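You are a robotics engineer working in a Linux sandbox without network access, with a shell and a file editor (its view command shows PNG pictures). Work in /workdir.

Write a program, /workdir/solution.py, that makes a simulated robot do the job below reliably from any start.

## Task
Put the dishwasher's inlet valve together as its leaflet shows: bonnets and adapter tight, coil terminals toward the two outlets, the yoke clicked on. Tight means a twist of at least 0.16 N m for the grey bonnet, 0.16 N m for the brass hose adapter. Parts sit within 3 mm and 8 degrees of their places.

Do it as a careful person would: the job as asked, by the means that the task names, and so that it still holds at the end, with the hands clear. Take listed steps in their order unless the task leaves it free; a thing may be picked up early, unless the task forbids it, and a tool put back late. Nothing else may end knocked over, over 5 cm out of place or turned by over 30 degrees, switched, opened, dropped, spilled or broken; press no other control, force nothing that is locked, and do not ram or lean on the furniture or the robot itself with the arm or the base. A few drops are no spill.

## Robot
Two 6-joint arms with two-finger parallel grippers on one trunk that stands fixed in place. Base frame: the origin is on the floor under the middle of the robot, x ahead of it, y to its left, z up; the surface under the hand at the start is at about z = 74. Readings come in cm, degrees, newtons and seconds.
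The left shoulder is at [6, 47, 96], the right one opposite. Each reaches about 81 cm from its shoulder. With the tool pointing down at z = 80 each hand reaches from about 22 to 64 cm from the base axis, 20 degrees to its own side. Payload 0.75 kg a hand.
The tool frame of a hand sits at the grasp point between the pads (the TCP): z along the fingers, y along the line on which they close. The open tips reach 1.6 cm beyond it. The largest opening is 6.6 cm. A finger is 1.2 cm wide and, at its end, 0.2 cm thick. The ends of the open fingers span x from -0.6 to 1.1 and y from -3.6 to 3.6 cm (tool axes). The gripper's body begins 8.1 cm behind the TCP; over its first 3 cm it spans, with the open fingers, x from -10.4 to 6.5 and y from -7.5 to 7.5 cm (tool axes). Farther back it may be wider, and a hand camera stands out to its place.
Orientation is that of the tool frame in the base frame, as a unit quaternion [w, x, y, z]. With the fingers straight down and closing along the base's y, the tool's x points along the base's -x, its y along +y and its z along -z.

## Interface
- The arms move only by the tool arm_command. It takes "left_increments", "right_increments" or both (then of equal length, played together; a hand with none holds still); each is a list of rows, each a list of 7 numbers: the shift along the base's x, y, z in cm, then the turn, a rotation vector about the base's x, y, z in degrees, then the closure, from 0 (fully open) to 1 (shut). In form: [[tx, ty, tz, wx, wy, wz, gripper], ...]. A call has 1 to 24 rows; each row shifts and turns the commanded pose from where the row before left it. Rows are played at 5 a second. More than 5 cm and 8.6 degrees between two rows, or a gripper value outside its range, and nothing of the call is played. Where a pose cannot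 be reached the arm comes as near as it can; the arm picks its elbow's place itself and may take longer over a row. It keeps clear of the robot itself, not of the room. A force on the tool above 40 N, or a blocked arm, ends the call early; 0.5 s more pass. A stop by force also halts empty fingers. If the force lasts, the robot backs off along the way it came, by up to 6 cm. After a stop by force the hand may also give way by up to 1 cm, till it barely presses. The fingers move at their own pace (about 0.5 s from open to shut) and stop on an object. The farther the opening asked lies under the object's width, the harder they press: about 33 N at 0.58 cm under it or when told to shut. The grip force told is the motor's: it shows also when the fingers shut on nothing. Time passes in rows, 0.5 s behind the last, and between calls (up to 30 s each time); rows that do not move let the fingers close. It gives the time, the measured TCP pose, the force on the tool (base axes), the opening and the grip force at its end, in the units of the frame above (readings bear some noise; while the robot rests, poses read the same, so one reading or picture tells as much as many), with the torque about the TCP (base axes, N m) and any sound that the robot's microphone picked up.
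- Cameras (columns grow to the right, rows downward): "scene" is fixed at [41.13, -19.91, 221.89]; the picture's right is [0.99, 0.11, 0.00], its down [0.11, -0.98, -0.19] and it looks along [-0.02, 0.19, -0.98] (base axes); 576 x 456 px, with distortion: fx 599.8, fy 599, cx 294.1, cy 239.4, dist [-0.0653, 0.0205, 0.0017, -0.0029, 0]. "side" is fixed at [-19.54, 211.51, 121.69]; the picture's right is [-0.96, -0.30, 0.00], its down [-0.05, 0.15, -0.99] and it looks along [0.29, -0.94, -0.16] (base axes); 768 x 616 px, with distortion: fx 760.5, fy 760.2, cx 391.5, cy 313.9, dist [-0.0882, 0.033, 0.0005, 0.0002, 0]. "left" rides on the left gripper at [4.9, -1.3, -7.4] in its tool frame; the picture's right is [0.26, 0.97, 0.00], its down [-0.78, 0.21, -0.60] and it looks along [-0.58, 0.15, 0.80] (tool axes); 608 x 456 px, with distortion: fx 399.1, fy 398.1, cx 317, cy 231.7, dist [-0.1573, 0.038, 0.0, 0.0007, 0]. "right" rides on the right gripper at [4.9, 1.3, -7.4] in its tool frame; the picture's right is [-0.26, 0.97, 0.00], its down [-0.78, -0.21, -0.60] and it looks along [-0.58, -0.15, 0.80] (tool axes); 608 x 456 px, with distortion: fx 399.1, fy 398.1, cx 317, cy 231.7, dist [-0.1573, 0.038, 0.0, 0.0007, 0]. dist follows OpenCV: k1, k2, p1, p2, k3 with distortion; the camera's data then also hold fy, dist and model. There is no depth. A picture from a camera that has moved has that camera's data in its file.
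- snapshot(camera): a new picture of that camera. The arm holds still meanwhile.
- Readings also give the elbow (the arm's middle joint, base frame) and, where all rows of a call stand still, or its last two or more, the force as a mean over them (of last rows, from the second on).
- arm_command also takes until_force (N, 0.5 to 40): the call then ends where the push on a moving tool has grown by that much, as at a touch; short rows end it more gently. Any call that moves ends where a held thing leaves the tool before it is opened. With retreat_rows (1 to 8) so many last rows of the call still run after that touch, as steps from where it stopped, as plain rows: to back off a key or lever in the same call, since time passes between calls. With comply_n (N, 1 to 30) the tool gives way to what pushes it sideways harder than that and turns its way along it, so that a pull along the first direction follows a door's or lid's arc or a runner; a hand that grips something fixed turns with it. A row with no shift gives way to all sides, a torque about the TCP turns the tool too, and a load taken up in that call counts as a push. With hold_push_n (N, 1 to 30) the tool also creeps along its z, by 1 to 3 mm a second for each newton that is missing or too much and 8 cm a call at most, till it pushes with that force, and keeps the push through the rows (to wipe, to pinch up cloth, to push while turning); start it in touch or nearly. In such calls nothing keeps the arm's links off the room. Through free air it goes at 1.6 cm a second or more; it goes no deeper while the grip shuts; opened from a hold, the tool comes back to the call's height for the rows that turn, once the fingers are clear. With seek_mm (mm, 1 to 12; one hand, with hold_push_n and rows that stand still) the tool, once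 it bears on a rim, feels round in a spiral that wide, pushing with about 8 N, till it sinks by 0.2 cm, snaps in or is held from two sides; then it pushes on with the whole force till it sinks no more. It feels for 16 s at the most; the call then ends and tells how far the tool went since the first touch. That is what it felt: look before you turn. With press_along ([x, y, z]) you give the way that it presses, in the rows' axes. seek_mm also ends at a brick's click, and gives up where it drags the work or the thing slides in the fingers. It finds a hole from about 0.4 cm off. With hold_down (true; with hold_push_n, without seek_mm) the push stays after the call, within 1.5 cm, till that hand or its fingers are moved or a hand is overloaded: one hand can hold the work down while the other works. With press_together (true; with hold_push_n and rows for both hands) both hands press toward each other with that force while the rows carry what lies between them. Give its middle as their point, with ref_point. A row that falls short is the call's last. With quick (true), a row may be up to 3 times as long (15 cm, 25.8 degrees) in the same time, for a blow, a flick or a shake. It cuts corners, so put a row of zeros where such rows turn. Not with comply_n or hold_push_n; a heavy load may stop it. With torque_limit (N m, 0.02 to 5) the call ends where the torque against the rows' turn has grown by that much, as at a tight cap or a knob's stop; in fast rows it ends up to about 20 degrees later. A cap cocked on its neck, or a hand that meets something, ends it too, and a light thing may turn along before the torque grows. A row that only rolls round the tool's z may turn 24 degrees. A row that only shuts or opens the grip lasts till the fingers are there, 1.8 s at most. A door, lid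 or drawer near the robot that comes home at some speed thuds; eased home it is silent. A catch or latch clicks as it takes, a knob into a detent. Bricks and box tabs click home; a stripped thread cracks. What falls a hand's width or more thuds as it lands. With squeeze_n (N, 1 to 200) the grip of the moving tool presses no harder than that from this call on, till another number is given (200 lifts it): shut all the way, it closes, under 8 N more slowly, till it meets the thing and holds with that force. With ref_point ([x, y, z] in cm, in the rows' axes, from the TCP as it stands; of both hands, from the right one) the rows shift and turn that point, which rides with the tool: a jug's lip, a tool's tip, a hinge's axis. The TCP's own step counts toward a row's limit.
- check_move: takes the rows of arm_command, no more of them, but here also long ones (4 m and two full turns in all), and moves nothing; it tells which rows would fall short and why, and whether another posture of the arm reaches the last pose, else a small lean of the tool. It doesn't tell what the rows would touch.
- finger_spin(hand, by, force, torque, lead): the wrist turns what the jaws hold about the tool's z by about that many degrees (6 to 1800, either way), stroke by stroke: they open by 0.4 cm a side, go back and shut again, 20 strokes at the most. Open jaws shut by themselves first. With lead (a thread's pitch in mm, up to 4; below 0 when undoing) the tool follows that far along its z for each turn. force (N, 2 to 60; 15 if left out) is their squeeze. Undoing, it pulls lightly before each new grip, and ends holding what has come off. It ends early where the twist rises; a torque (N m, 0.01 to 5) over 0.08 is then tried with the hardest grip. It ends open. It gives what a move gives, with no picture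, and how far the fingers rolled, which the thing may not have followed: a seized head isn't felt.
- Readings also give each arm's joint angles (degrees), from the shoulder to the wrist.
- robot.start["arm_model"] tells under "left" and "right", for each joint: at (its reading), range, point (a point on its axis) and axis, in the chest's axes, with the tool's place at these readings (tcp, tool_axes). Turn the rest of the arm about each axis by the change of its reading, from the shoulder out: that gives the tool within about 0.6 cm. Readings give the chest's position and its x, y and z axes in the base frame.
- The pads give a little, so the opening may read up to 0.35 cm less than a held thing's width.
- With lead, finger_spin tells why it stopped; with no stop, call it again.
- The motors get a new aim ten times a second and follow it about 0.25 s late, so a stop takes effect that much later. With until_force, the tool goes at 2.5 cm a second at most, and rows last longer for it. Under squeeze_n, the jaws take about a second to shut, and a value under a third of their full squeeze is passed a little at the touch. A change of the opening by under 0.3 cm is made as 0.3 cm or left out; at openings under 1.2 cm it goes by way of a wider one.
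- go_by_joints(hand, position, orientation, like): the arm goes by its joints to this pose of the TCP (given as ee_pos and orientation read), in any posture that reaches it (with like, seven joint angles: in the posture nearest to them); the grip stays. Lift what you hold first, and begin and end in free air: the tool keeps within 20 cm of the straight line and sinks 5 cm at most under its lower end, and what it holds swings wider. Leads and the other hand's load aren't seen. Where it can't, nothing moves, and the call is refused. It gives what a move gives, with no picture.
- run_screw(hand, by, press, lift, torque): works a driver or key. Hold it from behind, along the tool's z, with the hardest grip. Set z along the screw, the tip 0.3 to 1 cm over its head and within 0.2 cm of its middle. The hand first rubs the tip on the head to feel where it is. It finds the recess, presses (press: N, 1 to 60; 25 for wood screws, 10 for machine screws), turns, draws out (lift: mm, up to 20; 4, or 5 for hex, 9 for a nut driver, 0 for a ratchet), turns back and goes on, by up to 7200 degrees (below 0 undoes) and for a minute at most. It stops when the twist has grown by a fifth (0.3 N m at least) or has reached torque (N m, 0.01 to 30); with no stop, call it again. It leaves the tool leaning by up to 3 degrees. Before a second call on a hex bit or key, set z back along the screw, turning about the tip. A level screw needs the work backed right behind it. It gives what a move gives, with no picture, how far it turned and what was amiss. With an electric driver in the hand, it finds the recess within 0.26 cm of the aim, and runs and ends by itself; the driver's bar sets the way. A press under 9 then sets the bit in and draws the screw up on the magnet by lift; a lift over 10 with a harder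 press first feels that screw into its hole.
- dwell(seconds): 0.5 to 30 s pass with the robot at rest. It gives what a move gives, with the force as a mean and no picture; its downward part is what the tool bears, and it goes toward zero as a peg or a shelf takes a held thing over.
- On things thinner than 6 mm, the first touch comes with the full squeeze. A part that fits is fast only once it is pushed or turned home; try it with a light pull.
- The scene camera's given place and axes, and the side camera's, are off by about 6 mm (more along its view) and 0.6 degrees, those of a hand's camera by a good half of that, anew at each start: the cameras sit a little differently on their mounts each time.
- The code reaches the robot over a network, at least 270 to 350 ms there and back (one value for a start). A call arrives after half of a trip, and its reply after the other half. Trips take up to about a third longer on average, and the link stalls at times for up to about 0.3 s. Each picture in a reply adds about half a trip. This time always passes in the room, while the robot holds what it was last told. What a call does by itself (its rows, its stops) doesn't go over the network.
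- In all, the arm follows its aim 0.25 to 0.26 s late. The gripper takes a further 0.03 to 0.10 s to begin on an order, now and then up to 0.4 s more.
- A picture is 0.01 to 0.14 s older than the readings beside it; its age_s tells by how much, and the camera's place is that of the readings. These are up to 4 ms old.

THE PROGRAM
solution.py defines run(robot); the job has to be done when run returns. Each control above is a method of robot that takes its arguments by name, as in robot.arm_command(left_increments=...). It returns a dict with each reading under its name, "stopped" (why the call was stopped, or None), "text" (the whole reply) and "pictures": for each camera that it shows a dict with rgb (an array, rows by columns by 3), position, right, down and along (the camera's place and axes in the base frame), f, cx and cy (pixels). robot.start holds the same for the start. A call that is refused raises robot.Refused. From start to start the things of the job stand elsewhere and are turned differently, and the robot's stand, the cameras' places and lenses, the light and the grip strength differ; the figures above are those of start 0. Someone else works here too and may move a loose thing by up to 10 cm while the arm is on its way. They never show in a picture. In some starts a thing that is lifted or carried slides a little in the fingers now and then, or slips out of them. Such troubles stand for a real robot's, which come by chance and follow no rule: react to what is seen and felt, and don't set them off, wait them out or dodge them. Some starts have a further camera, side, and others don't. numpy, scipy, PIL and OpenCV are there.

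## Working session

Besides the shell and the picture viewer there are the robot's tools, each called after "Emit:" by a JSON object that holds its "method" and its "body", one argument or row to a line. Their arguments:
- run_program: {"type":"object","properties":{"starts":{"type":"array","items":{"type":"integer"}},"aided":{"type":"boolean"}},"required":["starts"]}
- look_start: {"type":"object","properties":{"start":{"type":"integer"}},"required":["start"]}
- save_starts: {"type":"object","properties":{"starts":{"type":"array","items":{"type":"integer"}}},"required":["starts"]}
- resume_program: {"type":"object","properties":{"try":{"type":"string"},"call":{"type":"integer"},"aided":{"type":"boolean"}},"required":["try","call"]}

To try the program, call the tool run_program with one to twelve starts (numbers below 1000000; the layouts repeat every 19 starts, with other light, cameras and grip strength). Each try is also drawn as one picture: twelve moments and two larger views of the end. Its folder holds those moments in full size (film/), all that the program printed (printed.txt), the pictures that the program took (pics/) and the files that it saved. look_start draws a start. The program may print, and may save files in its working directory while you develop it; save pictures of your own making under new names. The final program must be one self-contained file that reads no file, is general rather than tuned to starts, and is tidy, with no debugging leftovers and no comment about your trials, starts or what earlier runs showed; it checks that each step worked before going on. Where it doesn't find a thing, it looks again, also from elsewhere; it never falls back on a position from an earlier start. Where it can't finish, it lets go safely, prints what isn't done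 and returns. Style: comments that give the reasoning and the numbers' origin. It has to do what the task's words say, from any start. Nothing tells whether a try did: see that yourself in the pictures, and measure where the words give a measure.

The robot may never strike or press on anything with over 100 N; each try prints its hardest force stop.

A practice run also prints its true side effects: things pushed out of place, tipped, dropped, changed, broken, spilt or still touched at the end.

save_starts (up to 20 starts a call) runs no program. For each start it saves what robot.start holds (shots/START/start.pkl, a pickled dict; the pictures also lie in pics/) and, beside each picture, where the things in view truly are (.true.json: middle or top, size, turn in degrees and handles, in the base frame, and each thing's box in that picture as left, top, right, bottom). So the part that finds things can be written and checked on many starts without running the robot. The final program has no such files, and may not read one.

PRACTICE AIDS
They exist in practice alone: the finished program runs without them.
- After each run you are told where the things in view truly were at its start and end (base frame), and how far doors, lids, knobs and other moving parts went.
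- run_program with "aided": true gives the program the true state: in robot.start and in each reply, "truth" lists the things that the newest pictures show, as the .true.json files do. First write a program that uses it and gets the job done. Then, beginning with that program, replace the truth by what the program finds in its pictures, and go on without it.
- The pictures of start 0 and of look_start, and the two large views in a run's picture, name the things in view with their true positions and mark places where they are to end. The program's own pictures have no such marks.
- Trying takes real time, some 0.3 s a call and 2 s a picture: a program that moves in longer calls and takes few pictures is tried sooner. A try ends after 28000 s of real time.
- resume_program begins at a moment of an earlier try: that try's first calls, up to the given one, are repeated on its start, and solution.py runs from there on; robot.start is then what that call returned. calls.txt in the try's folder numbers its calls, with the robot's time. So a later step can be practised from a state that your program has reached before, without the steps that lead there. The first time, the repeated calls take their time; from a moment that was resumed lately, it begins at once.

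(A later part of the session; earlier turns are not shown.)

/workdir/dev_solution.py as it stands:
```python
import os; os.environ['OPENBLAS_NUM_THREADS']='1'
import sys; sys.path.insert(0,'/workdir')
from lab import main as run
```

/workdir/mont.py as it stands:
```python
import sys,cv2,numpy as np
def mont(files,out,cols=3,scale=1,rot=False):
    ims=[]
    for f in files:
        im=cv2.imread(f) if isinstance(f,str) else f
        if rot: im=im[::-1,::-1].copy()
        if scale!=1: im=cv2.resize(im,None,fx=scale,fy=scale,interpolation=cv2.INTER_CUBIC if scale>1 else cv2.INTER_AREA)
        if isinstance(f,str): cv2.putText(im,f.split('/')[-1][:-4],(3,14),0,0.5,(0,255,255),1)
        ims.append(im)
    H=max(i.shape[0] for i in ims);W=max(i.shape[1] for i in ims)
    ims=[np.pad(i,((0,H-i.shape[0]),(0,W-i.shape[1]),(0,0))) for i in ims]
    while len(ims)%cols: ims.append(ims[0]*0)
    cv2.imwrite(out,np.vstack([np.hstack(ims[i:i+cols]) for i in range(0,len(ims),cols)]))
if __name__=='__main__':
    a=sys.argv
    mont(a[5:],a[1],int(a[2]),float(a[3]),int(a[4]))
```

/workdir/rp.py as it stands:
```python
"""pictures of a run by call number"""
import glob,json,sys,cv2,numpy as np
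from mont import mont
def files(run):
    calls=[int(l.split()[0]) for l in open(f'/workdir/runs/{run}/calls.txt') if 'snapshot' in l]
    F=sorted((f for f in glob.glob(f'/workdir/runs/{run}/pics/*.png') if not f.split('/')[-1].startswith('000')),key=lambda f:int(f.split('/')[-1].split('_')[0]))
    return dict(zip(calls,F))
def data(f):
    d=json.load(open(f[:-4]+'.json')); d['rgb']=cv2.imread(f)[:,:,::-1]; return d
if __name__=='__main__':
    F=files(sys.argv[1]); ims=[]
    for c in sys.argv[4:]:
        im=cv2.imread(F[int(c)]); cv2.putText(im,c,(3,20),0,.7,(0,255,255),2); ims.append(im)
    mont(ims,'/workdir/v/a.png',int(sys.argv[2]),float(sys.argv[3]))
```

View /workdir/v/a.png

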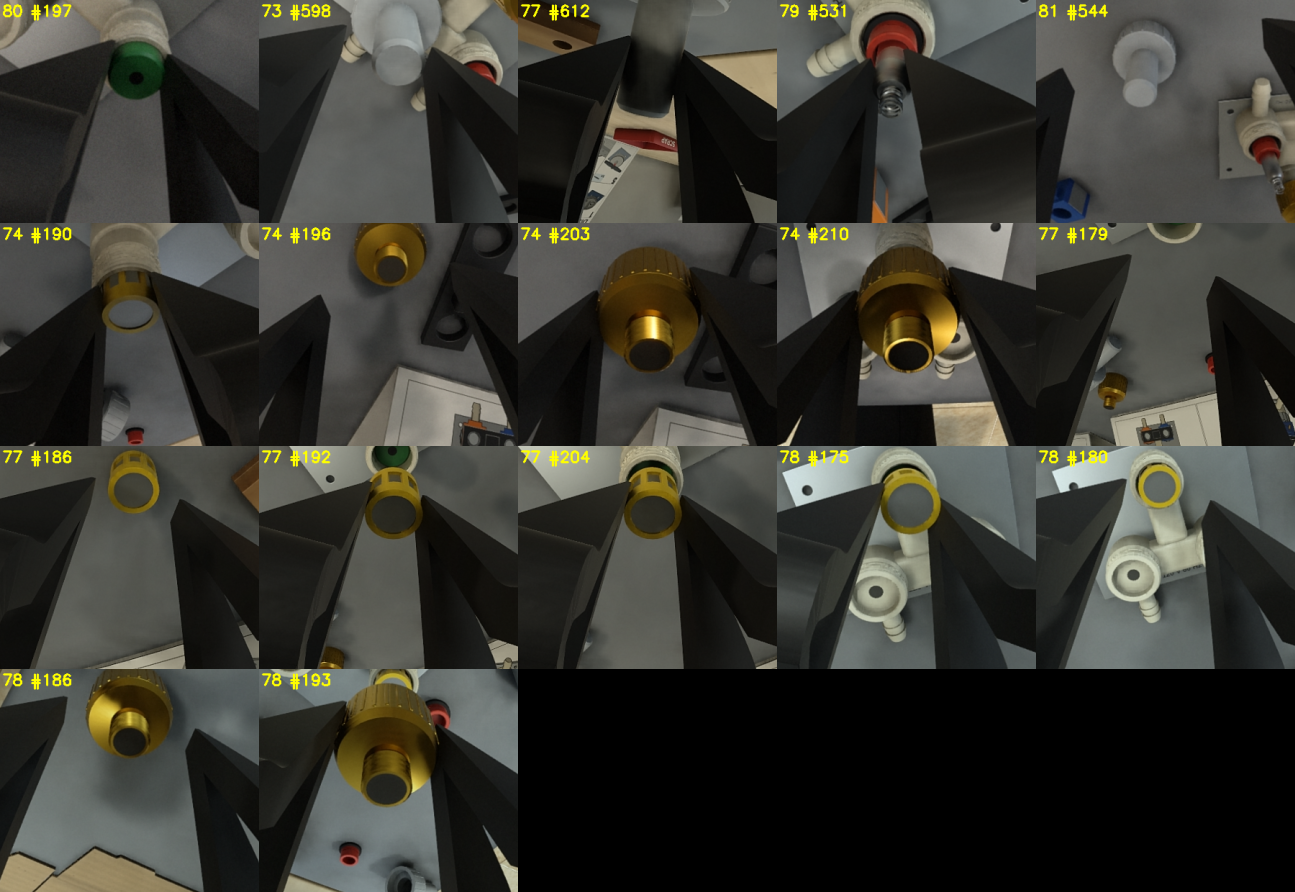

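```bash
cd /workdir; cat > t2.py <<'E'
import rp,cv2,numpy as np,sys
def sheet(rows,cols,out,sc):
    ims=[]
    for s,lo,hi in rows:
        F=rp.files(f'054_start{s}')
        for k in sorted(F):
            if lo<=k<=hi:
                im=cv2.imread(F[k]); cv2.putText(im,f'{s} #{k}',(3,40),0,1.4,(0,255,255),3); ims.append(cv2.resize(im,None,fx=sc,fy=sc,interpolation=cv2.INTER_AREA))
    ims+=[0*ims[0]]*(-len(ims)%cols); print(len(ims))
    cv2.imwrite(out,np.vstack([np.hstack(ims[i:i+cols]) for i in range(0,len(ims),cols)]))
sheet([(74,191,194),(77,206,216),(80,199,206),(77,455,500)],5,'v/a.png',.45)
sheet([(75,112,160),(76,140,190)],7,'v/b.png',.33)
E
rm -f v/a.png v/b.png; python3 t2.py
```

```text
20
28
```

View /workdir/v/a.png

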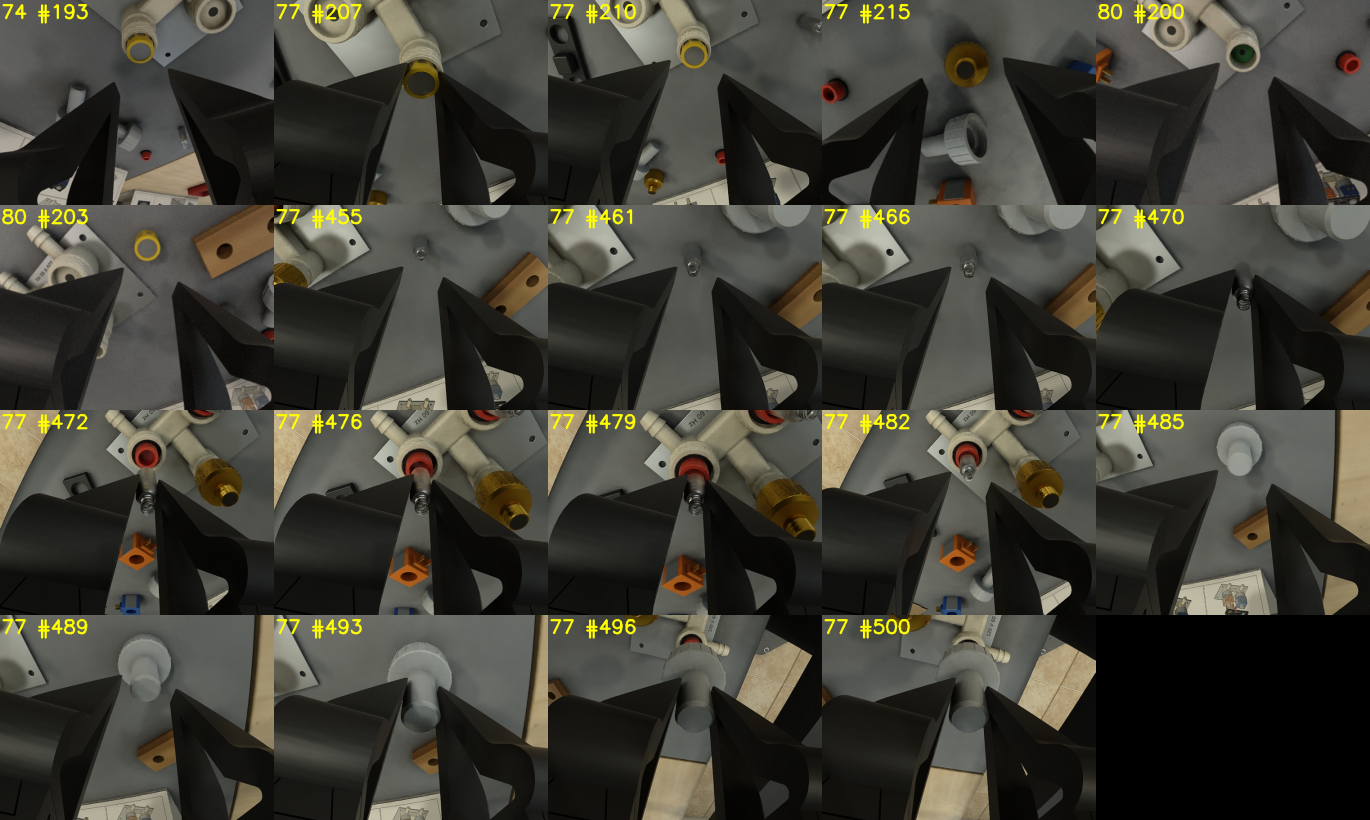

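View /workdir/v/b.png

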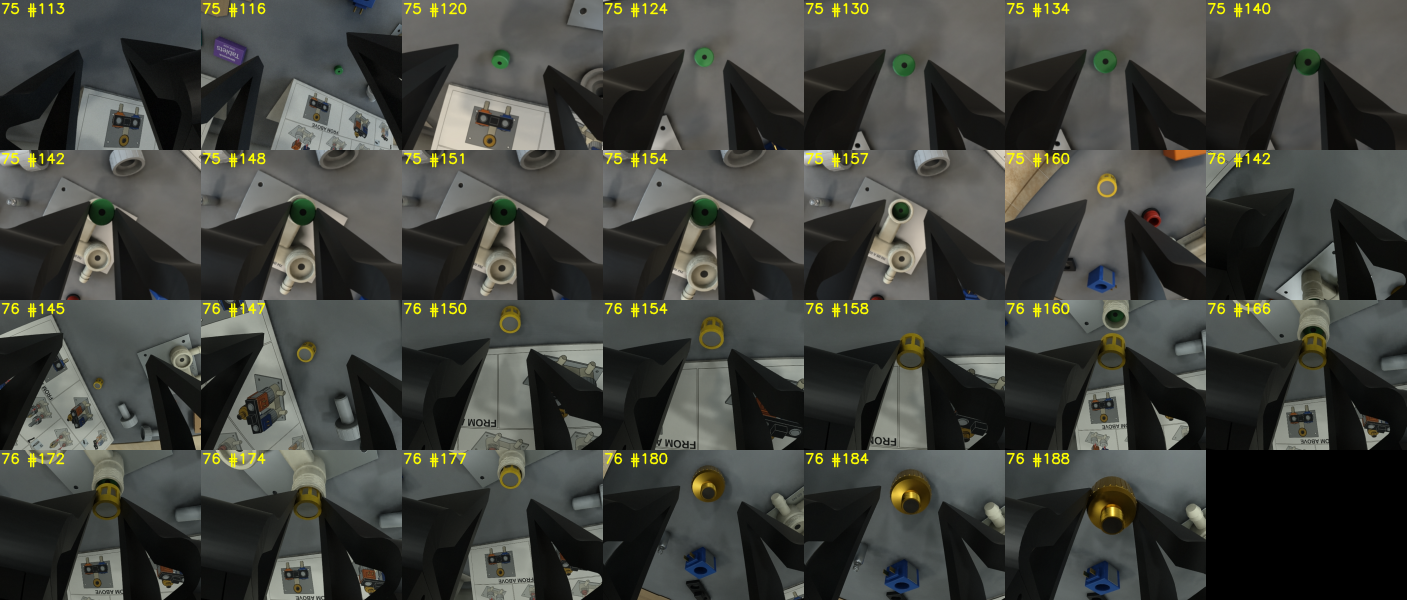

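```bash
cd /workdir; cp solution.py /tmp/solution_10of10.py; cp solution.py final_054.py; cp dev_solution.py solution.py
```

```text
(no output)
```

Emit:
{"method": "run_program", "body": {
  "starts": [44,66,67,69,42,43,32,63],
  "aided": true
}}

```text
start 44: the program ran to its end; ended at 375 s after 127 calls; force stops 0; side effects: plunger1 is still touched; picture: runs/055_start44/film.png
truly, at the start (base frame, cm): inlet valve body middle [54.7, 2.6, 76.5], turned 2.0 degrees; red diaphragm middle [59.0, 17.7, 74.8], turned 56.0 degrees; steel plunger middle [55.0, 37.6, 76.0], turned 25.0 degrees; blue coil middle [30.5, -12.8, 75.5], turned 110.0 degrees; red diaphragm middle [57.6, 32.4, 74.8], turned 16.0 degrees; steel plunger middle [43.8, 12.8, 76.0], turned -105.0 degrees; orange coil middle [40.3, 1.1, 75.5], turned 15.0 degrees; green flow restrictor middle [39.2, 21.3, 74.6], turned 78.0 degrees; yellow strainer middle [34.8, 20.8, 75.0], turned 87.0 degrees; grey bonnet middle [32.3, 6.0, 75.7], turned 5.0 degrees; grey bonnet middle [43.9, 33.3, 75.7], turned -97.0 degrees; black yoke middle [58.5, -12.6, 75.0], turned 140.0 degrees; brass hose adapter middle [52.6, 15.8, 75.9], turned 3.0 degrees; brown starter box inner wall middle [41.1, -21.8, 74.1], turned to 0.0 degrees (shut 90.0, open 0.0); brown starter box right front ear middle [29.7, -26.7, 74.1], turned to -0.0 degrees (shut 90.0, open 0.0); brown starter box wall top middle [41.1, -24.3, 74.1], turned to -0.0 degrees (shut 90.0, open 0.0)
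truly, at the end (base frame, cm): inlet valve body middle [54.7, 2.6, 76.5], turned 2.0 degrees; red diaphragm middle [59.0, 17.7, 74.8], turned 56.0 degrees; steel plunger middle [55.0, 37.6, 76.0], turned 25.0 degrees; blue coil middle [30.5, -12.8, 75.5], turned 110.0 degrees; red diaphragm middle [57.6, 32.4, 74.8], turned 16.0 degrees; steel plunger middle [50.8, 26.5, 76.7], turned -89.0 degrees; orange coil middle [40.3, 1.1, 75.5], turned 15.0 degrees; green flow restrictor middle [39.2, 21.3, 74.6], turned 78.0 degrees; yellow strainer middle [34.8, 20.8, 75.0], turned 87.0 degrees; grey bonnet middle [32.3, 6.0, 75.7], turned 5.0 degrees; grey bonnet middle [43.9, 33.3, 75.7], turned -97.0 degrees; black yoke middle [58.5, -12.6, 75.0], turned 140.0 degrees; brass hose adapter middle [52.6, 15.8, 75.9], turned 3.0 degrees; plunger block middle [35.9, 28.7, 74.8], turned -109.0 degrees; valve leaflet middle [76.3, 16.5, 87.3], turned -101.0 degrees; brown starter box right lid wing middle [30.7, -54.9, 74.1], turned to 0.0 degrees (shut 90.0, open 0.0)
truly, parts that move: brown starter box inner wall turns from 90 (shut) to 0 (open) degrees: 0 at the start, 0 to 0 on the way, 0 at the end; brown starter box right front ear turns from 90 (shut) to 0 (open) degrees: -0 at the start, -0 to -0 on the way, -0 at the end; brown starter box wall top turns from 90 (shut) to 0 (open) degrees: -0 at the start, -0 to -0 on the way, -0 at the end; brown starter box right lid wing turns from 90 (shut) to 0 (open) degrees: 0 at the start, 0 to 0 on the way, 0 at the end; brown starter box right back ear turns from 90 (shut) to 0 (open) degrees: 0 at the start, 0 to 0 on the way, 0 at the end; brown starter box back wall turns from 90 (shut) to 0 (open) degrees: -0 at the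 start, -0 to -0 on the way, -0 at the end; brown starter box front wall turns from 90 (shut) to 0 (open) degrees: -0 at the start, -0 to -0 on the way, -0 at the end; brown starter box lid turns from 90 (shut) to 0 (open) degrees: -0 at the start, -0 to -0 on the way, -0 at the end
k.py", line 1396, in look
    self.expect(Shot(arm), *focus)
    ~~~~~~~~~~~^^^^^^^^^^^^^^^^^^^
  File "/workdir/work.py", line 1391, in expect
    if not thing.lost and self.check(shot, thing) is False:
                          ~~~~~~~~~~^^^^^^^^^^^^^
  File "/workdir/lab.py", line 58, in check
    p0=t.middle; s.lastm=[]; r=f(s,shot,t)
                               ~^^^^^^^^^^
  File "/workdir/work.py", line 1372, in check
    if seen.support < 0.62 and (farther := self.measure_widely(shot, thing, seen)):
                                           ~~~~~~~~~~~~~~~~~~~^^^^^^^^^^^^^^^^^^^
  File "/workdir/work.py", line 1351, in measure_widely
    seen = self.measure(shot, thing, factor * thing.slack(), slid)
  File "/workdir/lab.py", line 50, in g
    if after: after(s,r,*a,**k)
              ~~~~~^^^^^^^^^^^^
TypeError: trace.<locals>.m() takes 5 positional arguments but 6 were given

calls 127 pics 50 t 374.0 cpu 36 MB 264

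start 66: the program ran to its end; ended at 316 s after 114 calls; force stops 0; side effects: none; picture: runs/055_start66/film.png
truly, at the start (base frame, cm): inlet valve body middle [53.0, 15.6, 76.5], turned 82.0 degrees; red diaphragm middle [48.3, 26.1, 74.8], turned 155.0 degrees; steel plunger middle [41.4, 11.7, 76.0], turned -144.0 degrees; blue coil middle [62.8, -10.3, 75.5], turned 82.0 degrees; red diaphragm middle [50.0, 31.9, 74.8], turned 65.0 degrees; steel plunger middle [34.3, 9.0, 76.0], turned -124.0 degrees; orange coil middle [47.6, -6.9, 75.5], turned -108.0 degrees; green flow restrictor middle [38.5, -7.2, 74.6], turned 121.0 degrees; yellow strainer middle [43.0, 26.1, 75.0], turned -35.0 degrees; grey bonnet middle [60.2, 28.0, 75.7], turned -141.0 degrees; grey bonnet middle [61.8, 39.0, 75.7], turned 117.0 degrees; black yoke middle [53.7, 1.9, 75.0], turned 162.0 degrees; brass hose adapter middle [42.2, -14.0, 75.9], turned 31.0 degrees; plunger block middle [36.1, 29.2, 74.8], turned -128.0 degrees; brown starter box right front ear middle [34.7, -26.7, 74.1], turned to -0.0 degrees (shut 90.0, open 0.0); brown starter box inner wall middle [46.1, -21.8, 74.1], turned to 0.0 degrees (shut 90.0, open 0.0)
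truly, at the end (base frame, cm): inlet valve body middle [53.0, 15.6, 76.5], turned 82.0 degrees; red diaphragm middle [48.3, 26.1, 74.8], turned 155.0 degrees; steel plunger middle [41.4, 11.7, 76.0], turned -144.0 degrees; blue coil middle [62.8, -10.3, 75.5], turned 82.0 degrees; red diaphragm middle [50.0, 31.9, 74.8], turned 65.0 degrees; steel plunger middle [34.3, 9.0, 76.0], turned -124.0 degrees; orange coil middle [47.6, -6.9, 75.5], turned -108.0 degrees; green flow restrictor middle [38.5, -7.2, 74.6], turned 121.0 degrees; yellow strainer middle [43.0, 26.1, 75.0], turned -35.0 degrees; grey bonnet middle [60.2, 28.0, 75.7], turned -141.0 degrees; grey bonnet middle [61.8, 39.0, 75.7], turned 117.0 degrees; black yoke middle [53.7, 1.9, 75.0], turned 162.0 degrees; brass hose adapter middle [42.2, -14.0, 75.9], turned 31.0 degrees; plunger block middle [36.1, 29.2, 74.8], turned -128.0 degrees; brown starter box right back ear middle [34.7, -45.7, 74.1], turned to 0.0 degrees (shut 90.0, open 0.0); brown starter box right lid wing middle [35.7, -54.9, 74.1], turned to 0.0 degrees (shut 90.0, open 0.0)
truly, parts that move: brown starter box right front ear turns from 90 (shut) to 0 (open) degrees: -0 at the start, -0 to -0 on the way, -0 at the end; brown starter box inner wall turns from 90 (shut) to 0 (open) degrees: 0 at the start, 0 to 0 on the way, 0 at the end; brown starter box right back ear turns from 90 (shut) to 0 (open) degrees: 0 at the start, 0 to 0 on the way, 0 at the end; brown starter box right lid wing turns from 90 (shut) to 0 (open) degrees: 0 at the start, 0 to 0 on the way, 0 at the end; brown starter box right side turns from 90 (shut) to 0 (open) degrees: 0 at the start, 0 to 0 on the way, 0 at the end; brown starter box wall top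 turns from 90 (shut) to 0 (open) degrees: -0 at the start, -0 to -0 on the way, -0 at the end; brown starter box left front ear turns from 90 (shut) to 0 (open) degrees: -0 at the start, -0 to -0 on the way, -0 at the end; brown starter box front wall turns from 90 (shut) to 0 (open) degrees: -0 at the start, -0 to -0 on the way, -0 at the end
k.py", line 1396, in look
    self.expect(Shot(arm), *focus)
    ~~~~~~~~~~~^^^^^^^^^^^^^^^^^^^
  File "/workdir/work.py", line 1391, in expect
    if not thing.lost and self.check(shot, thing) is False:
                          ~~~~~~~~~~^^^^^^^^^^^^^
  File "/workdir/lab.py", line 58, in check
    p0=t.middle; s.lastm=[]; r=f(s,shot,t)
                               ~^^^^^^^^^^
  File "/workdir/work.py", line 1372, in check
    if seen.support < 0.62 and (farther := self.measure_widely(shot, thing, seen)):
                                           ~~~~~~~~~~~~~~~~~~~^^^^^^^^^^^^^^^^^^^
  File "/workdir/work.py", line 1351, in measure_widely
    seen = self.measure(shot, thing, factor * thing.slack(), slid)
  File "/workdir/lab.py", line 50, in g
    if after: after(s,r,*a,**k)
              ~~~~~^^^^^^^^^^^^
TypeError: trace.<locals>.m() takes 5 positional arguments but 6 were given

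calls 114 pics 47 t 315.2 cpu 34 MB 273

start 67: the program ran to its end; ended at 991 s after 346 calls; force stops 0; side effects: plunger1 is still touched; picture: runs/055_start67/film.png
truly, at the start (base frame, cm): inlet valve body middle [43.7, 18.4, 76.5], turned -93.0 degrees; red diaphragm middle [51.7, 1.9, 74.8], turned 60.0 degrees; steel plunger middle [55.6, 6.1, 76.0], turned 74.0 degrees; blue coil middle [31.9, -13.9, 75.5], turned -100.0 degrees; red diaphragm middle [32.0, 20.3, 74.8], turned 101.0 degrees; steel plunger middle [27.9, 26.9, 76.0], turned -25.0 degrees; orange coil middle [32.1, -1.7, 75.5], turned -63.0 degrees; green flow restrictor middle [33.8, 13.6, 74.6], turned -18.0 degrees; yellow strainer middle [38.3, 0.4, 75.0], turned -166.0 degrees; grey bonnet middle [55.1, 17.6, 75.7], turned 123.0 degrees; grey bonnet middle [56.3, 32.6, 75.7], turned 80.0 degrees; black yoke middle [53.4, -13.4, 75.0], turned -163.0 degrees; brass hose adapter middle [45.8, 3.2, 75.9], turned -98.0 degrees; plunger block middle [46.9, 33.8, 74.8], turned -118.0 degrees; brown starter box inner wall middle [41.1, -21.8, 74.1], turned to 0.0 degrees (shut 90.0, open 0.0); brown starter box wall top middle [41.1, -24.3, 74.1], turned to -0.0 degrees (shut 90.0, open 0.0)
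truly, at the end (base frame, cm): inlet valve body middle [43.7, 18.4, 76.5], turned -94.0 degrees; red diaphragm middle [42.1, 15.6, 77.6], turned 65.0 degrees; steel plunger middle [55.6, 6.1, 76.0], turned 74.0 degrees; blue coil middle [31.9, -13.9, 75.5], turned -100.0 degrees; red diaphragm middle [42.5, 21.6, 77.6], turned 112.0 degrees; steel plunger middle [28.0, 26.8, 78.3], turned -25.0 degrees; orange coil middle [32.1, -1.7, 75.5], turned -63.0 degrees; green flow restrictor middle [47.8, 18.2, 77.2], turned 11.0 degrees; yellow strainer middle [47.8, 18.2, 78.9], turned -149.0 degrees; grey bonnet middle [55.1, 17.6, 75.7], turned 123.0 degrees; grey bonnet middle [56.3, 32.6, 75.7], turned 80.0 degrees; black yoke middle [53.4, -13.4, 75.0], turned -163.0 degrees; brass hose adapter middle [47.8, 18.2, 79.9], turned 66.0 degrees; plunger block middle [46.9, 33.8, 74.8], turned -118.0 degrees; brown starter box right lid wing middle [30.7, -54.9, 74.1], turned to 0.0 degrees (shut 90.0, open 0.0); brown starter box right back ear middle [29.7, -45.7, 74.1], turned to 0.0 degrees (shut 90.0, open 0.0)
truly, parts that move: brown starter box inner wall turns from 90 (shut) to 0 (open) degrees: 0 at the start, 0 to 0 on the way, 0 at the end; brown starter box wall top turns from 90 (shut) to 0 (open) degrees: -0 at the start, -0 to -0 on the way, -0 at the end; brown starter box right front ear turns from 90 (shut) to 0 (open) degrees: -0 at the start, -0 to -0 on the way, -0 at the end; brown starter box right back ear turns from 90 (shut) to 0 (open) degrees: 0 at the start, 0 to 0 on the way, 0 at the end; brown starter box right lid wing turns from 90 (shut) to 0 (open) degrees: 0 at the start, 0 to 0 on the way, 0 at the end; brown starter box back wall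 turns from 90 (shut) to 0 (open) degrees: -0 at the start, -0 to -0 on the way, -0 at the end; brown starter box front wall turns from 90 (shut) to 0 (open) degrees: -0 at the start, -0 to -0 on the way, -0 at the end; brown starter box lid turns from 90 (shut) to 0 (open) degrees: -0 at the start, -0 to -0 on the way, -0 at the end
ne 2521, in advance
    self.deliver(bench.carrier, seat)
    ~~~~~~~~~~~~^^^^^^^^^^^^^^^^^^^^^
  File "/workdir/work.py", line 2551, in deliver
    part.lost = self.bench.check(Shot(arm), part) is False
                ~~~~~~~~~~~~~~~~^^^^^^^^^^^^^^^^^
  File "/workdir/lab.py", line 58, in check
    p0=t.middle; s.lastm=[]; r=f(s,shot,t)
                               ~^^^^^^^^^^
  File "/workdir/work.py", line 1372, in check
    if seen.support < 0.62 and (farther := self.measure_widely(shot, thing, seen)):
                                           ~~~~~~~~~~~~~~~~~~~^^^^^^^^^^^^^^^^^^^
  File "/workdir/work.py", line 1351, in measure_widely
    seen = self.measure(shot, thing, factor * thing.slack(), slid)
  File "/workdir/lab.py", line 50, in g
    if after: after(s,r,*a,**k)
              ~~~~~^^^^^^^^^^^^
TypeError: trace.<locals>.m() takes 5 positional arguments but 6 were given

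calls 346 pics 101 t 990.6 cpu 42 MB 251

start 69: the program ran to its end; ended at 462 s after 160 calls; force stops 0; side effects: none; picture: runs/055_start69/film.png
truly, at the start (base frame, cm): inlet valve body middle [43.6, 8.6, 76.5], turned 156.0 degrees; red diaphragm middle [35.6, 25.2, 74.8], turned -120.0 degrees; steel plunger middle [51.7, -5.8, 76.0], turned 138.0 degrees; blue coil middle [52.7, -12.2, 75.5], turned 99.0 degrees; red diaphragm middle [59.5, 18.4, 74.8], turned -119.0 degrees; steel plunger middle [61.9, 7.1, 76.0], turned 36.0 degrees; orange coil middle [41.8, -10.5, 75.5], turned -18.0 degrees; green flow restrictor middle [36.5, -19.6, 74.6], turned 162.0 degrees; yellow strainer middle [33.7, -9.9, 75.0], turned 102.0 degrees; grey bonnet middle [44.0, 29.3, 75.7], turned 96.0 degrees; grey bonnet middle [59.4, 12.5, 75.7], turned -172.0 degrees; black yoke middle [63.9, -12.9, 75.0], turned 80.0 degrees; brass hose adapter middle [59.0, -23.2, 75.9], turned 28.0 degrees; brown starter box right front ear middle [34.7, -31.7, 74.1], turned to -0.0 degrees (shut 90.0, open 0.0); brown starter box inner wall middle [46.1, -26.8, 74.1], turned to 0.0 degrees (shut 90.0, open 0.0); brown starter box wall top middle [46.1, -29.3, 74.1], turned to -0.0 degrees (shut 90.0, open 0.0)
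truly, at the end (base frame, cm): inlet valve body middle [41.2, 13.2, 76.5], turned 171.0 degrees; red diaphragm middle [35.6, 25.2, 74.8], turned -120.0 degrees; steel plunger middle [51.7, -5.8, 76.0], turned 138.0 degrees; blue coil middle [52.7, -12.2, 75.5], turned 99.0 degrees; red diaphragm middle [59.5, 18.4, 74.8], turned -119.0 degrees; steel plunger middle [61.9, 7.1, 76.0], turned 36.0 degrees; orange coil middle [41.8, -10.5, 75.5], turned -18.0 degrees; green flow restrictor middle [40.5, 9.2, 77.3], turned -29.0 degrees; yellow strainer middle [33.7, -9.9, 75.0], turned 102.0 degrees; grey bonnet middle [44.0, 29.3, 75.7], turned 96.0 degrees; grey bonnet middle [59.4, 12.5, 75.7], turned -172.0 degrees; black yoke middle [63.9, -12.9, 75.0], turned 80.0 degrees; brass hose adapter middle [59.0, -23.2, 75.9], turned 28.0 degrees; plunger block middle [57.1, 27.1, 74.8], turned -101.0 degrees; brown starter box inner wall middle [46.1, -26.8, 74.1], turned to 0.0 degrees (shut 90.0, open 0.0); valve leaflet middle [79.4, 6.0, 87.3], turned -89.0 degrees
truly, parts that move: brown starter box right front ear turns from 90 (shut) to 0 (open) degrees: -0 at the start, -0 to -0 on the way, -0 at the end; brown starter box inner wall turns from 90 (shut) to 0 (open) degrees: 0 at the start, 0 to 0 on the way, 0 at the end; brown starter box wall top turns from 90 (shut) to 0 (open) degrees: -0 at the start, -0 to -0 on the way, -0 at the end; brown starter box right back ear turns from 90 (shut) to 0 (open) degrees: 0 at the start, 0 to 0 on the way, 0 at the end; brown starter box right side turns from 90 (shut) to 0 (open) degrees: 0 at the start, 0 to 0 on the way, 0 at the end; brown starter box right lid wing turns from 90 (shut) to 0 (open) degrees: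 0 at the start, 0 to 0 on the way, 0 at the end; brown starter box front wall turns from 90 (shut) to 0 (open) degrees: -0 at the start, -0 to -0 on the way, -0 at the end; brown starter box left front ear turns from 90 (shut) to 0 (open) degrees: -0 at the start, -0 to -0 on the way, -0 at the end
k.py", line 1396, in look
    self.expect(Shot(arm), *focus)
    ~~~~~~~~~~~^^^^^^^^^^^^^^^^^^^
  File "/workdir/work.py", line 1391, in expect
    if not thing.lost and self.check(shot, thing) is False:
                          ~~~~~~~~~~^^^^^^^^^^^^^
  File "/workdir/lab.py", line 58, in check
    p0=t.middle; s.lastm=[]; r=f(s,shot,t)
                               ~^^^^^^^^^^
  File "/workdir/work.py", line 1372, in check
    if seen.support < 0.62 and (farther := self.measure_widely(shot, thing, seen)):
                                           ~~~~~~~~~~~~~~~~~~~^^^^^^^^^^^^^^^^^^^
  File "/workdir/work.py", line 1351, in measure_widely
    seen = self.measure(shot, thing, factor * thing.slack(), slid)
  File "/workdir/lab.py", line 50, in g
    if after: after(s,r,*a,**k)
              ~~~~~^^^^^^^^^^^^
TypeError: trace.<locals>.m() takes 5 positional arguments but 6 were given

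calls 160 pics 57 t 461.3 cpu 39 MB 276

start 42: the program ran to its end; ended at 370 s after 128 calls; force stops 0; side effects: plunger1 is still touched; picture: runs/055_start42/film.png
truly, at the start (base frame, cm): inlet valve body middle [52.7, 10.1, 76.5], turned -95.0 degrees; red diaphragm middle [51.7, 20.7, 74.8], turned 11.0 degrees; steel plunger middle [33.8, 28.2, 76.0], turned 27.0 degrees; blue coil middle [56.5, -15.6, 75.5], turned -25.0 degrees; red diaphragm middle [56.6, 28.9, 74.8], turned -91.0 degrees; steel plunger middle [39.8, 11.8, 76.0], turned 93.0 degrees; orange coil middle [39.3, 4.5, 75.5], turned -175.0 degrees; green flow restrictor middle [56.0, 21.2, 74.6], turned -123.0 degrees; yellow strainer middle [38.9, 20.8, 75.0], turned -61.0 degrees; grey bonnet middle [29.0, 3.2, 75.7], turned -85.0 degrees; grey bonnet middle [50.6, 29.9, 75.7], turned -18.0 degrees; black yoke middle [39.9, -12.7, 75.0], turned -143.0 degrees; brass hose adapter middle [48.9, -0.7, 75.9], turned 119.0 degrees; brown starter box inner wall middle [41.1, -26.8, 74.1], turned to 0.0 degrees (shut 90.0, open 0.0); brown starter box wall top middle [41.1, -29.3, 74.1], turned to -0.0 degrees (shut 90.0, open 0.0); brown starter box right front ear middle [29.7, -31.7, 74.1], turned to -0.0 degrees (shut 90.0, open 0.0)
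truly, at the end (base frame, cm): inlet valve body middle [52.7, 10.1, 76.5], turned -95.0 degrees; red diaphragm middle [51.7, 20.7, 74.8], turned 11.0 degrees; steel plunger middle [33.8, 28.2, 76.0], turned 27.0 degrees; blue coil middle [56.5, -15.6, 75.5], turned -25.0 degrees; red diaphragm middle [56.6, 28.9, 74.8], turned -91.0 degrees; steel plunger middle [33.0, 23.4, 76.8], turned 101.0 degrees; orange coil middle [39.3, 4.5, 75.5], turned -175.0 degrees; green flow restrictor middle [56.0, 21.2, 74.6], turned -123.0 degrees; yellow strainer middle [38.9, 20.8, 75.0], turned -61.0 degrees; grey bonnet middle [29.0, 3.2, 75.7], turned -85.0 degrees; grey bonnet middle [50.6, 29.9, 75.7], turned -18.0 degrees; black yoke middle [39.9, -12.7, 75.0], turned -143.0 degrees; brass hose adapter middle [48.9, -0.7, 75.9], turned 119.0 degrees; plunger block middle [42.0, 28.3, 74.8], turned -87.0 degrees; brown starter box right back ear middle [29.7, -50.7, 74.1], turned to 0.0 degrees (shut 90.0, open 0.0); brown starter box right side middle [29.7, -41.3, 74.1], turned to 0.0 degrees (shut 90.0, open 0.0)
truly, parts that move: brown starter box inner wall turns from 90 (shut) to 0 (open) degrees: 0 at the start, 0 to 0 on the way, 0 at the end; brown starter box wall top turns from 90 (shut) to 0 (open) degrees: -0 at the start, -0 to -0 on the way, -0 at the end; brown starter box right front ear turns from 90 (shut) to 0 (open) degrees: -0 at the start, -0 to -0 on the way, -0 at the end; brown starter box right back ear turns from 90 (shut) to 0 (open) degrees: 0 at the start, 0 to 0 on the way, 0 at the end; brown starter box back wall turns from 90 (shut) to 0 (open) degrees: -0 at the start, -0 to -0 on the way, -0 at the end; brown starter box right lid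 wing turns from 90 (shut) to 0 (open) degrees: 0 at the start, 0 to 0 on the way, 0 at the end; brown starter box front wall turns from 90 (shut) to 0 (open) degrees: -0 at the start, -0 to -0 on the way, -0 at the end; brown starter box right side turns from 90 (shut) to 0 (open) degrees: 0 at the start, 0 to 0 on the way, 0 at the end
k.py", line 1396, in look
    self.expect(Shot(arm), *focus)
    ~~~~~~~~~~~^^^^^^^^^^^^^^^^^^^
  File "/workdir/work.py", line 1391, in expect
    if not thing.lost and self.check(shot, thing) is False:
                          ~~~~~~~~~~^^^^^^^^^^^^^
  File "/workdir/lab.py", line 58, in check
    p0=t.middle; s.lastm=[]; r=f(s,shot,t)
                               ~^^^^^^^^^^
  File "/workdir/work.py", line 1372, in check
    if seen.support < 0.62 and (farther := self.measure_widely(shot, thing, seen)):
                                           ~~~~~~~~~~~~~~~~~~~^^^^^^^^^^^^^^^^^^^
  File "/workdir/work.py", line 1351, in measure_widely
    seen = self.measure(shot, thing, factor * thing.slack(), slid)
  File "/workdir/lab.py", line 50, in g
    if after: after(s,r,*a,**k)
              ~~~~~^^^^^^^^^^^^
TypeError: trace.<locals>.m() takes 5 positional arguments but 6 were given

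calls 128 pics 50 t 369.6 cpu 38 MB 274

start 43: the program ran to its end; ended at 1025 s after 337 calls; force stops 0; side effects: none; picture: runs/055_start43/film.png
truly, at the start (base frame, cm): inlet valve body middle [40.2, 9.0, 76.5], turned -90.0 degrees; red diaphragm middle [51.8, -2.4, 74.8], turned -133.0 degrees; steel plunger middle [40.7, 18.1, 76.0], turned 82.0 degrees; blue coil middle [44.6, -14.3, 75.5], turned -74.0 degrees; red diaphragm middle [25.6, 10.4, 74.8], turned 74.0 degrees; steel plunger middle [30.4, -1.8, 76.0], turned 32.0 degrees; orange coil middle [50.4, 19.6, 75.5], turned 75.0 degrees; green flow restrictor middle [34.8, 20.5, 74.6], turned 121.0 degrees; yellow strainer middle [33.9, -10.5, 75.0], turned 36.0 degrees; grey bonnet middle [38.8, -2.8, 75.7], turned 0.0 degrees; grey bonnet middle [27.0, 16.4, 75.7], turned -60.0 degrees; black yoke middle [31.0, -16.7, 75.0], turned 167.0 degrees; brass hose adapter middle [27.7, 2.5, 75.9], turned -101.0 degrees; plunger block middle [43.1, 27.3, 74.8], turned -104.0 degrees; brown starter box inner wall middle [36.1, -26.8, 74.1], turned to 0.0 degrees (shut 90.0, open 0.0); brown starter box wall top middle [36.1, -29.3, 74.1], turned to -0.0 degrees (shut 90.0, open 0.0)
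truly, at the end (base frame, cm): inlet valve body middle [40.6, 8.8, 76.5], turned -91.0 degrees; red diaphragm middle [39.1, 5.9, 77.6], turned -118.0 degrees; steel plunger middle [40.7, 18.1, 76.0], turned 82.0 degrees; blue coil middle [44.6, -14.3, 75.5], turned -74.0 degrees; red diaphragm middle [39.2, 11.9, 77.6], turned -166.0 degrees; steel plunger middle [30.4, -1.8, 76.0], turned 32.0 degrees; orange coil middle [50.4, 19.6, 75.5], turned 75.0 degrees; green flow restrictor middle [44.6, 8.7, 77.2], turned 111.0 degrees; yellow strainer middle [44.5, 8.7, 78.9], turned 51.0 degrees; grey bonnet middle [38.8, -2.8, 75.7], turned 0.0 degrees; grey bonnet middle [27.0, 16.4, 75.7], turned -60.0 degrees; black yoke middle [31.0, -16.7, 75.0], turned 167.0 degrees; brass hose adapter middle [44.6, 8.7, 79.9], turned 69.0 degrees; plunger block middle [43.1, 27.3, 74.8], turned -104.0 degrees; brown starter box back wall middle [36.1, -50.8, 74.1], turned to -0.0 degrees (shut 90.0, open 0.0); brown starter box right back ear middle [24.7, -50.7, 74.1], turned to 0.0 degrees (shut 90.0, open 0.0)
truly, parts that move: brown starter box inner wall turns from 90 (shut) to 0 (open) degrees: 0 at the start, 0 to 0 on the way, 0 at the end; brown starter box wall top turns from 90 (shut) to 0 (open) degrees: -0 at the start, -0 to -0 on the way, -0 at the end; brown starter box front wall turns from 90 (shut) to 0 (open) degrees: -0 at the start, -0 to -0 on the way, -0 at the end; brown starter box back wall turns from 90 (shut) to 0 (open) degrees: -0 at the start, -0 to -0 on the way, -0 at the end; brown starter box right back ear turns from 90 (shut) to 0 (open) degrees: 0 at the start, 0 to 0 on the way, 0 at the end; brown starter box right front ear turns from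 90 (shut) to 0 (open) degrees: -0 at the start, -0 to -0 on the way, -0 at the end; brown starter box left front ear turns from 90 (shut) to 0 (open) degrees: -0 at the start, -0 to -0 on the way, -0 at the end; brown starter box lid turns from 90 (shut) to 0 (open) degrees: -0 at the start, -0 to -0 on the way, -0 at the end
k.py", line 1396, in look
    self.expect(Shot(arm), *focus)
    ~~~~~~~~~~~^^^^^^^^^^^^^^^^^^^
  File "/workdir/work.py", line 1391, in expect
    if not thing.lost and self.check(shot, thing) is False:
                          ~~~~~~~~~~^^^^^^^^^^^^^
  File "/workdir/lab.py", line 58, in check
    p0=t.middle; s.lastm=[]; r=f(s,shot,t)
                               ~^^^^^^^^^^
  File "/workdir/work.py", line 1372, in check
    if seen.support < 0.62 and (farther := self.measure_widely(shot, thing, seen)):
                                           ~~~~~~~~~~~~~~~~~~~^^^^^^^^^^^^^^^^^^^
  File "/workdir/work.py", line 1351, in measure_widely
    seen = self.measure(shot, thing, factor * thing.slack(), slid)
  File "/workdir/lab.py", line 50, in g
    if after: after(s,r,*a,**k)
              ~~~~~^^^^^^^^^^^^
TypeError: trace.<locals>.m() takes 5 positional arguments but 6 were given

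calls 337 pics 94 t 1024.5 cpu 45 MB 248

start 32: the program ran to its end; ended at 1094 s after 379 calls; force stops 0; side effects: none; picture: runs/055_start32/film.png
truly, at the start (base frame, cm): inlet valve body middle [44.9, 6.5, 76.5], turned 179.0 degrees; red diaphragm middle [40.7, -5.9, 74.8], turned 140.0 degrees; steel plunger middle [57.5, -4.8, 76.0], turned -153.0 degrees; blue coil middle [39.0, -16.3, 75.5], turned 47.0 degrees; red diaphragm middle [27.1, 3.5, 74.8], turned 29.0 degrees; steel plunger middle [28.9, 17.5, 76.0], turned 175.0 degrees; orange coil middle [48.5, -5.6, 75.5], turned -117.0 degrees; green flow restrictor middle [49.8, 15.7, 74.6], turned 0.0 degrees; yellow strainer middle [35.1, -1.3, 75.0], turned -77.0 degrees; grey bonnet middle [59.0, 15.6, 75.7], turned 7.0 degrees; grey bonnet middle [29.9, 25.3, 75.7], turned 86.0 degrees; black yoke middle [48.8, -16.5, 75.0], turned 130.0 degrees; brass hose adapter middle [30.5, -24.9, 75.9], turned -64.0 degrees; plunger block middle [45.6, 22.6, 74.8], turned -67.0 degrees; brown starter box inner wall middle [41.1, -31.8, 74.1], turned to 0.0 degrees (shut 90.0, open 0.0); brown starter box wall top middle [41.1, -34.3, 74.1], turned to -0.0 degrees (shut 90.0, open 0.0)
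truly, at the end (base frame, cm): inlet valve body middle [38.3, 9.7, 76.5], turned 162.0 degrees; red diaphragm middle [35.9, 11.9, 77.6], turned 153.0 degrees; steel plunger middle [57.5, -4.8, 76.0], turned -153.0 degrees; blue coil middle [39.0, -16.3, 75.5], turned 47.0 degrees; red diaphragm middle [41.6, 10.1, 77.6], turned 21.0 degrees; steel plunger middle [28.9, 17.5, 76.0], turned 175.0 degrees; orange coil middle [48.5, -5.6, 75.5], turned -117.0 degrees; yellow strainer middle [37.1, 5.9, 78.9], turned -78.0 degrees; grey bonnet middle [59.0, 15.6, 75.7], turned 7.0 degrees; grey bonnet middle [29.9, 25.3, 75.7], turned 86.0 degrees; black yoke middle [48.8, -16.5, 75.0], turned 130.0 degrees; brass hose adapter middle [37.1, 5.9, 79.9], turned 110.0 degrees; plunger block middle [45.6, 22.6, 74.8], turned -67.0 degrees; brown starter box right side middle [29.7, -46.3, 74.1], turned to 0.0 degrees (shut 90.0, open 0.0); brown starter box right back ear middle [29.7, -55.7, 74.1], turned to 0.0 degrees (shut 90.0, open 0.0); brown starter box middle [41.1, -46.3, 74.1], turned -180.0 degrees
truly, parts that move: brown starter box inner wall turns from 90 (shut) to 0 (open) degrees: 0 at the start, 0 to 0 on the way, 0 at the end; brown starter box wall top turns from 90 (shut) to 0 (open) degrees: -0 at the start, -0 to -0 on the way, -0 at the end; brown starter box right front ear turns from 90 (shut) to 0 (open) degrees: -0 at the start, -0 to -0 on the way, -0 at the end; brown starter box right side turns from 90 (shut) to 0 (open) degrees: 0 at the start, 0 to 0 on the way, 0 at the end; brown starter box right back ear turns from 90 (shut) to 0 (open) degrees: 0 at the start, 0 to 0 on the way, 0 at the end; brown starter box front wall turns from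 90 (shut) to 0 (open) degrees: -0 at the start, -0 to -0 on the way, -0 at the end
k.py", line 1396, in look
    self.expect(Shot(arm), *focus)
    ~~~~~~~~~~~^^^^^^^^^^^^^^^^^^^
  File "/workdir/work.py", line 1391, in expect
    if not thing.lost and self.check(shot, thing) is False:
                          ~~~~~~~~~~^^^^^^^^^^^^^
  File "/workdir/lab.py", line 58, in check
    p0=t.middle; s.lastm=[]; r=f(s,shot,t)
                               ~^^^^^^^^^^
  File "/workdir/work.py", line 1372, in check
    if seen.support < 0.62 and (farther := self.measure_widely(shot, thing, seen)):
                                           ~~~~~~~~~~~~~~~~~~~^^^^^^^^^^^^^^^^^^^
  File "/workdir/work.py", line 1351, in measure_widely
    seen = self.measure(shot, thing, factor * thing.slack(), slid)
  File "/workdir/lab.py", line 50, in g
    if after: after(s,r,*a,**k)
              ~~~~~^^^^^^^^^^^^
TypeError: trace.<locals>.m() takes 5 positional arguments but 6 were given

calls 379 pics 104 t 1093.8 cpu 45 MB 275

start 63: the program ran to its end; ended at 1562 s after 545 calls; force stops 0; side effects: none; picture: runs/055_start63/film.png
truly, at the start (base frame, cm): inlet valve body middle [54.7, 2.6, 76.5], turned 2.0 degrees; red diaphragm middle [59.0, 17.7, 74.8], turned 56.0 degrees; steel plunger middle [55.0, 37.6, 76.0], turned 25.0 degrees; blue coil middle [30.5, -12.8, 75.5], turned 110.0 degrees; red diaphragm middle [57.6, 32.4, 74.8], turned 16.0 degrees; steel plunger middle [43.8, 12.8, 76.0], turned -105.0 degrees; orange coil middle [40.3, 1.1, 75.5], turned 15.0 degrees; green flow restrictor middle [39.2, 21.3, 74.6], turned 78.0 degrees; yellow strainer middle [34.8, 20.8, 75.0], turned 87.0 degrees; grey bonnet middle [32.3, 6.0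, 75.7], turned 5.0 degrees; grey bonnet middle [43.9, 33.3, 75.7], turned -97.0 degrees; black yoke middle [58.5, -12.6, 75.0], turned 140.0 degrees; brass hose adapter middle [52.6, 15.8, 75.9], turned 3.0 degrees; plunger block middle [35.9, 28.7, 74.8], turned -109.0 degrees; brown starter box inner wall middle [41.1, -21.8, 74.1], turned to 0.0 degrees (shut 90.0, open 0.0); brown starter box right front ear middle [29.7, -26.7, 74.1], turned to -0.0 degrees (shut 90.0, open 0.0)
truly, at the end (base frame, cm): inlet valve body middle [40.8, -9.3, 76.5], turned 19.0 degrees; red diaphragm middle [59.0, 17.7, 74.8], turned 56.0 degrees; steel plunger middle [55.0, 37.6, 76.0], turned 25.0 degrees; blue coil middle [30.5, -12.8, 75.5], turned 110.0 degrees; red diaphragm middle [57.6, 32.4, 74.8], turned 16.0 degrees; steel plunger middle [43.8, 12.8, 76.0], turned -105.0 degrees; orange coil middle [51.2, 25.8, 75.5], turned 61.0 degrees; green flow restrictor middle [39.5, -5.4, 77.2], turned -23.0 degrees; yellow strainer middle [39.5, -5.5, 78.9], turned -43.0 degrees; grey bonnet middle [32.3, 6.0, 75.7], turned 5.0 degrees; grey bonnet middle [43.9, 33.3, 75.7], turned -97.0 degrees; black yoke middle [58.5, -12.6, 75.0], turned 140.0 degrees; brass hose adapter middle [64.4, 12.2, 75.7], turned -166.0 degrees; valve leaflet middle [76.3, 16.5, 87.3], turned -101.0 degrees; brown starter box right lid wing middle [30.7, -54.9, 74.1], turned to 0.0 degrees (shut 90.0, open 0.0); brown starter box right back ear middle [29.7, -45.7, 74.1], turned to 0.0 degrees (shut 90.0, open 0.0)
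truly, parts that move: brown starter box inner wall turns from 90 (shut) to 0 (open) degrees: 0 at the start, 0 to 0 on the way, 0 at the end; brown starter box right front ear turns from 90 (shut) to 0 (open) degrees: -0 at the start, -0 to -0 on the way, -0 at the end; brown starter box wall top turns from 90 (shut) to 0 (open) degrees: -0 at the start, -0 to -0 on the way, -0 at the end; brown starter box right back ear turns from 90 (shut) to 0 (open) degrees: 0 at the start, 0 to 0 on the way, 0 at the end; brown starter box right lid wing turns from 90 (shut) to 0 (open) degrees: 0 at the start, 0 to 0 on the way, 0 at the end; brown starter box back wall turns from 90 (shut) to 0 (open) degrees: -0 at the start, -0 to -0 on the way, -0 at the end; brown starter box front wall turns from 90 (shut) to 0 (open) degrees: -0 at the start, -0 to -0 on the way, -0 at the end; brown starter box left front ear turns from 90 (shut) to 0 (open) degrees: -0 at the start, -0 to -0 on the way, -0 at the end
[243] Setback: the adapter slipped out of the fingers.
[392] Setback: the adapter is nowhere to be seen.
k.py", line 1396, in look
    self.expect(Shot(arm), *focus)
    ~~~~~~~~~~~^^^^^^^^^^^^^^^^^^^
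  File "/workdir/work.py", line 1391, in expect
    if not thing.lost and self.check(shot, thing) is False:
                          ~~~~~~~~~~^^^^^^^^^^^^^
  File "/workdir/lab.py", line 58, in check
    p0=t.middle; s.lastm=[]; r=f(s,shot,t)
                               ~^^^^^^^^^^
  File "/workdir/work.py", line 1372, in check
    if seen.support < 0.62 and (farther := self.measure_widely(shot, thing, seen)):
                                           ~~~~~~~~~~~~~~~~~~~^^^^^^^^^^^^^^^^^^^
  File "/workdir/work.py", line 1351, in measure_widely
    seen = self.measure(shot, thing, factor * thing.slack(), slid)
  File "/workdir/lab.py", line 50, in g
    if after: after(s,r,*a,**k)
              ~~~~~^^^^^^^^^^^^
TypeError: trace.<locals>.m() takes 5 positional arguments but 6 were given

calls 545 pics 189 t 1561.1 cpu 88 MB 304
```

```bash
cd /workdir; cp final_054.py solution.py; cmp solution.py runs/054_start72/solution.py && echo restored
```

```text
restored
```

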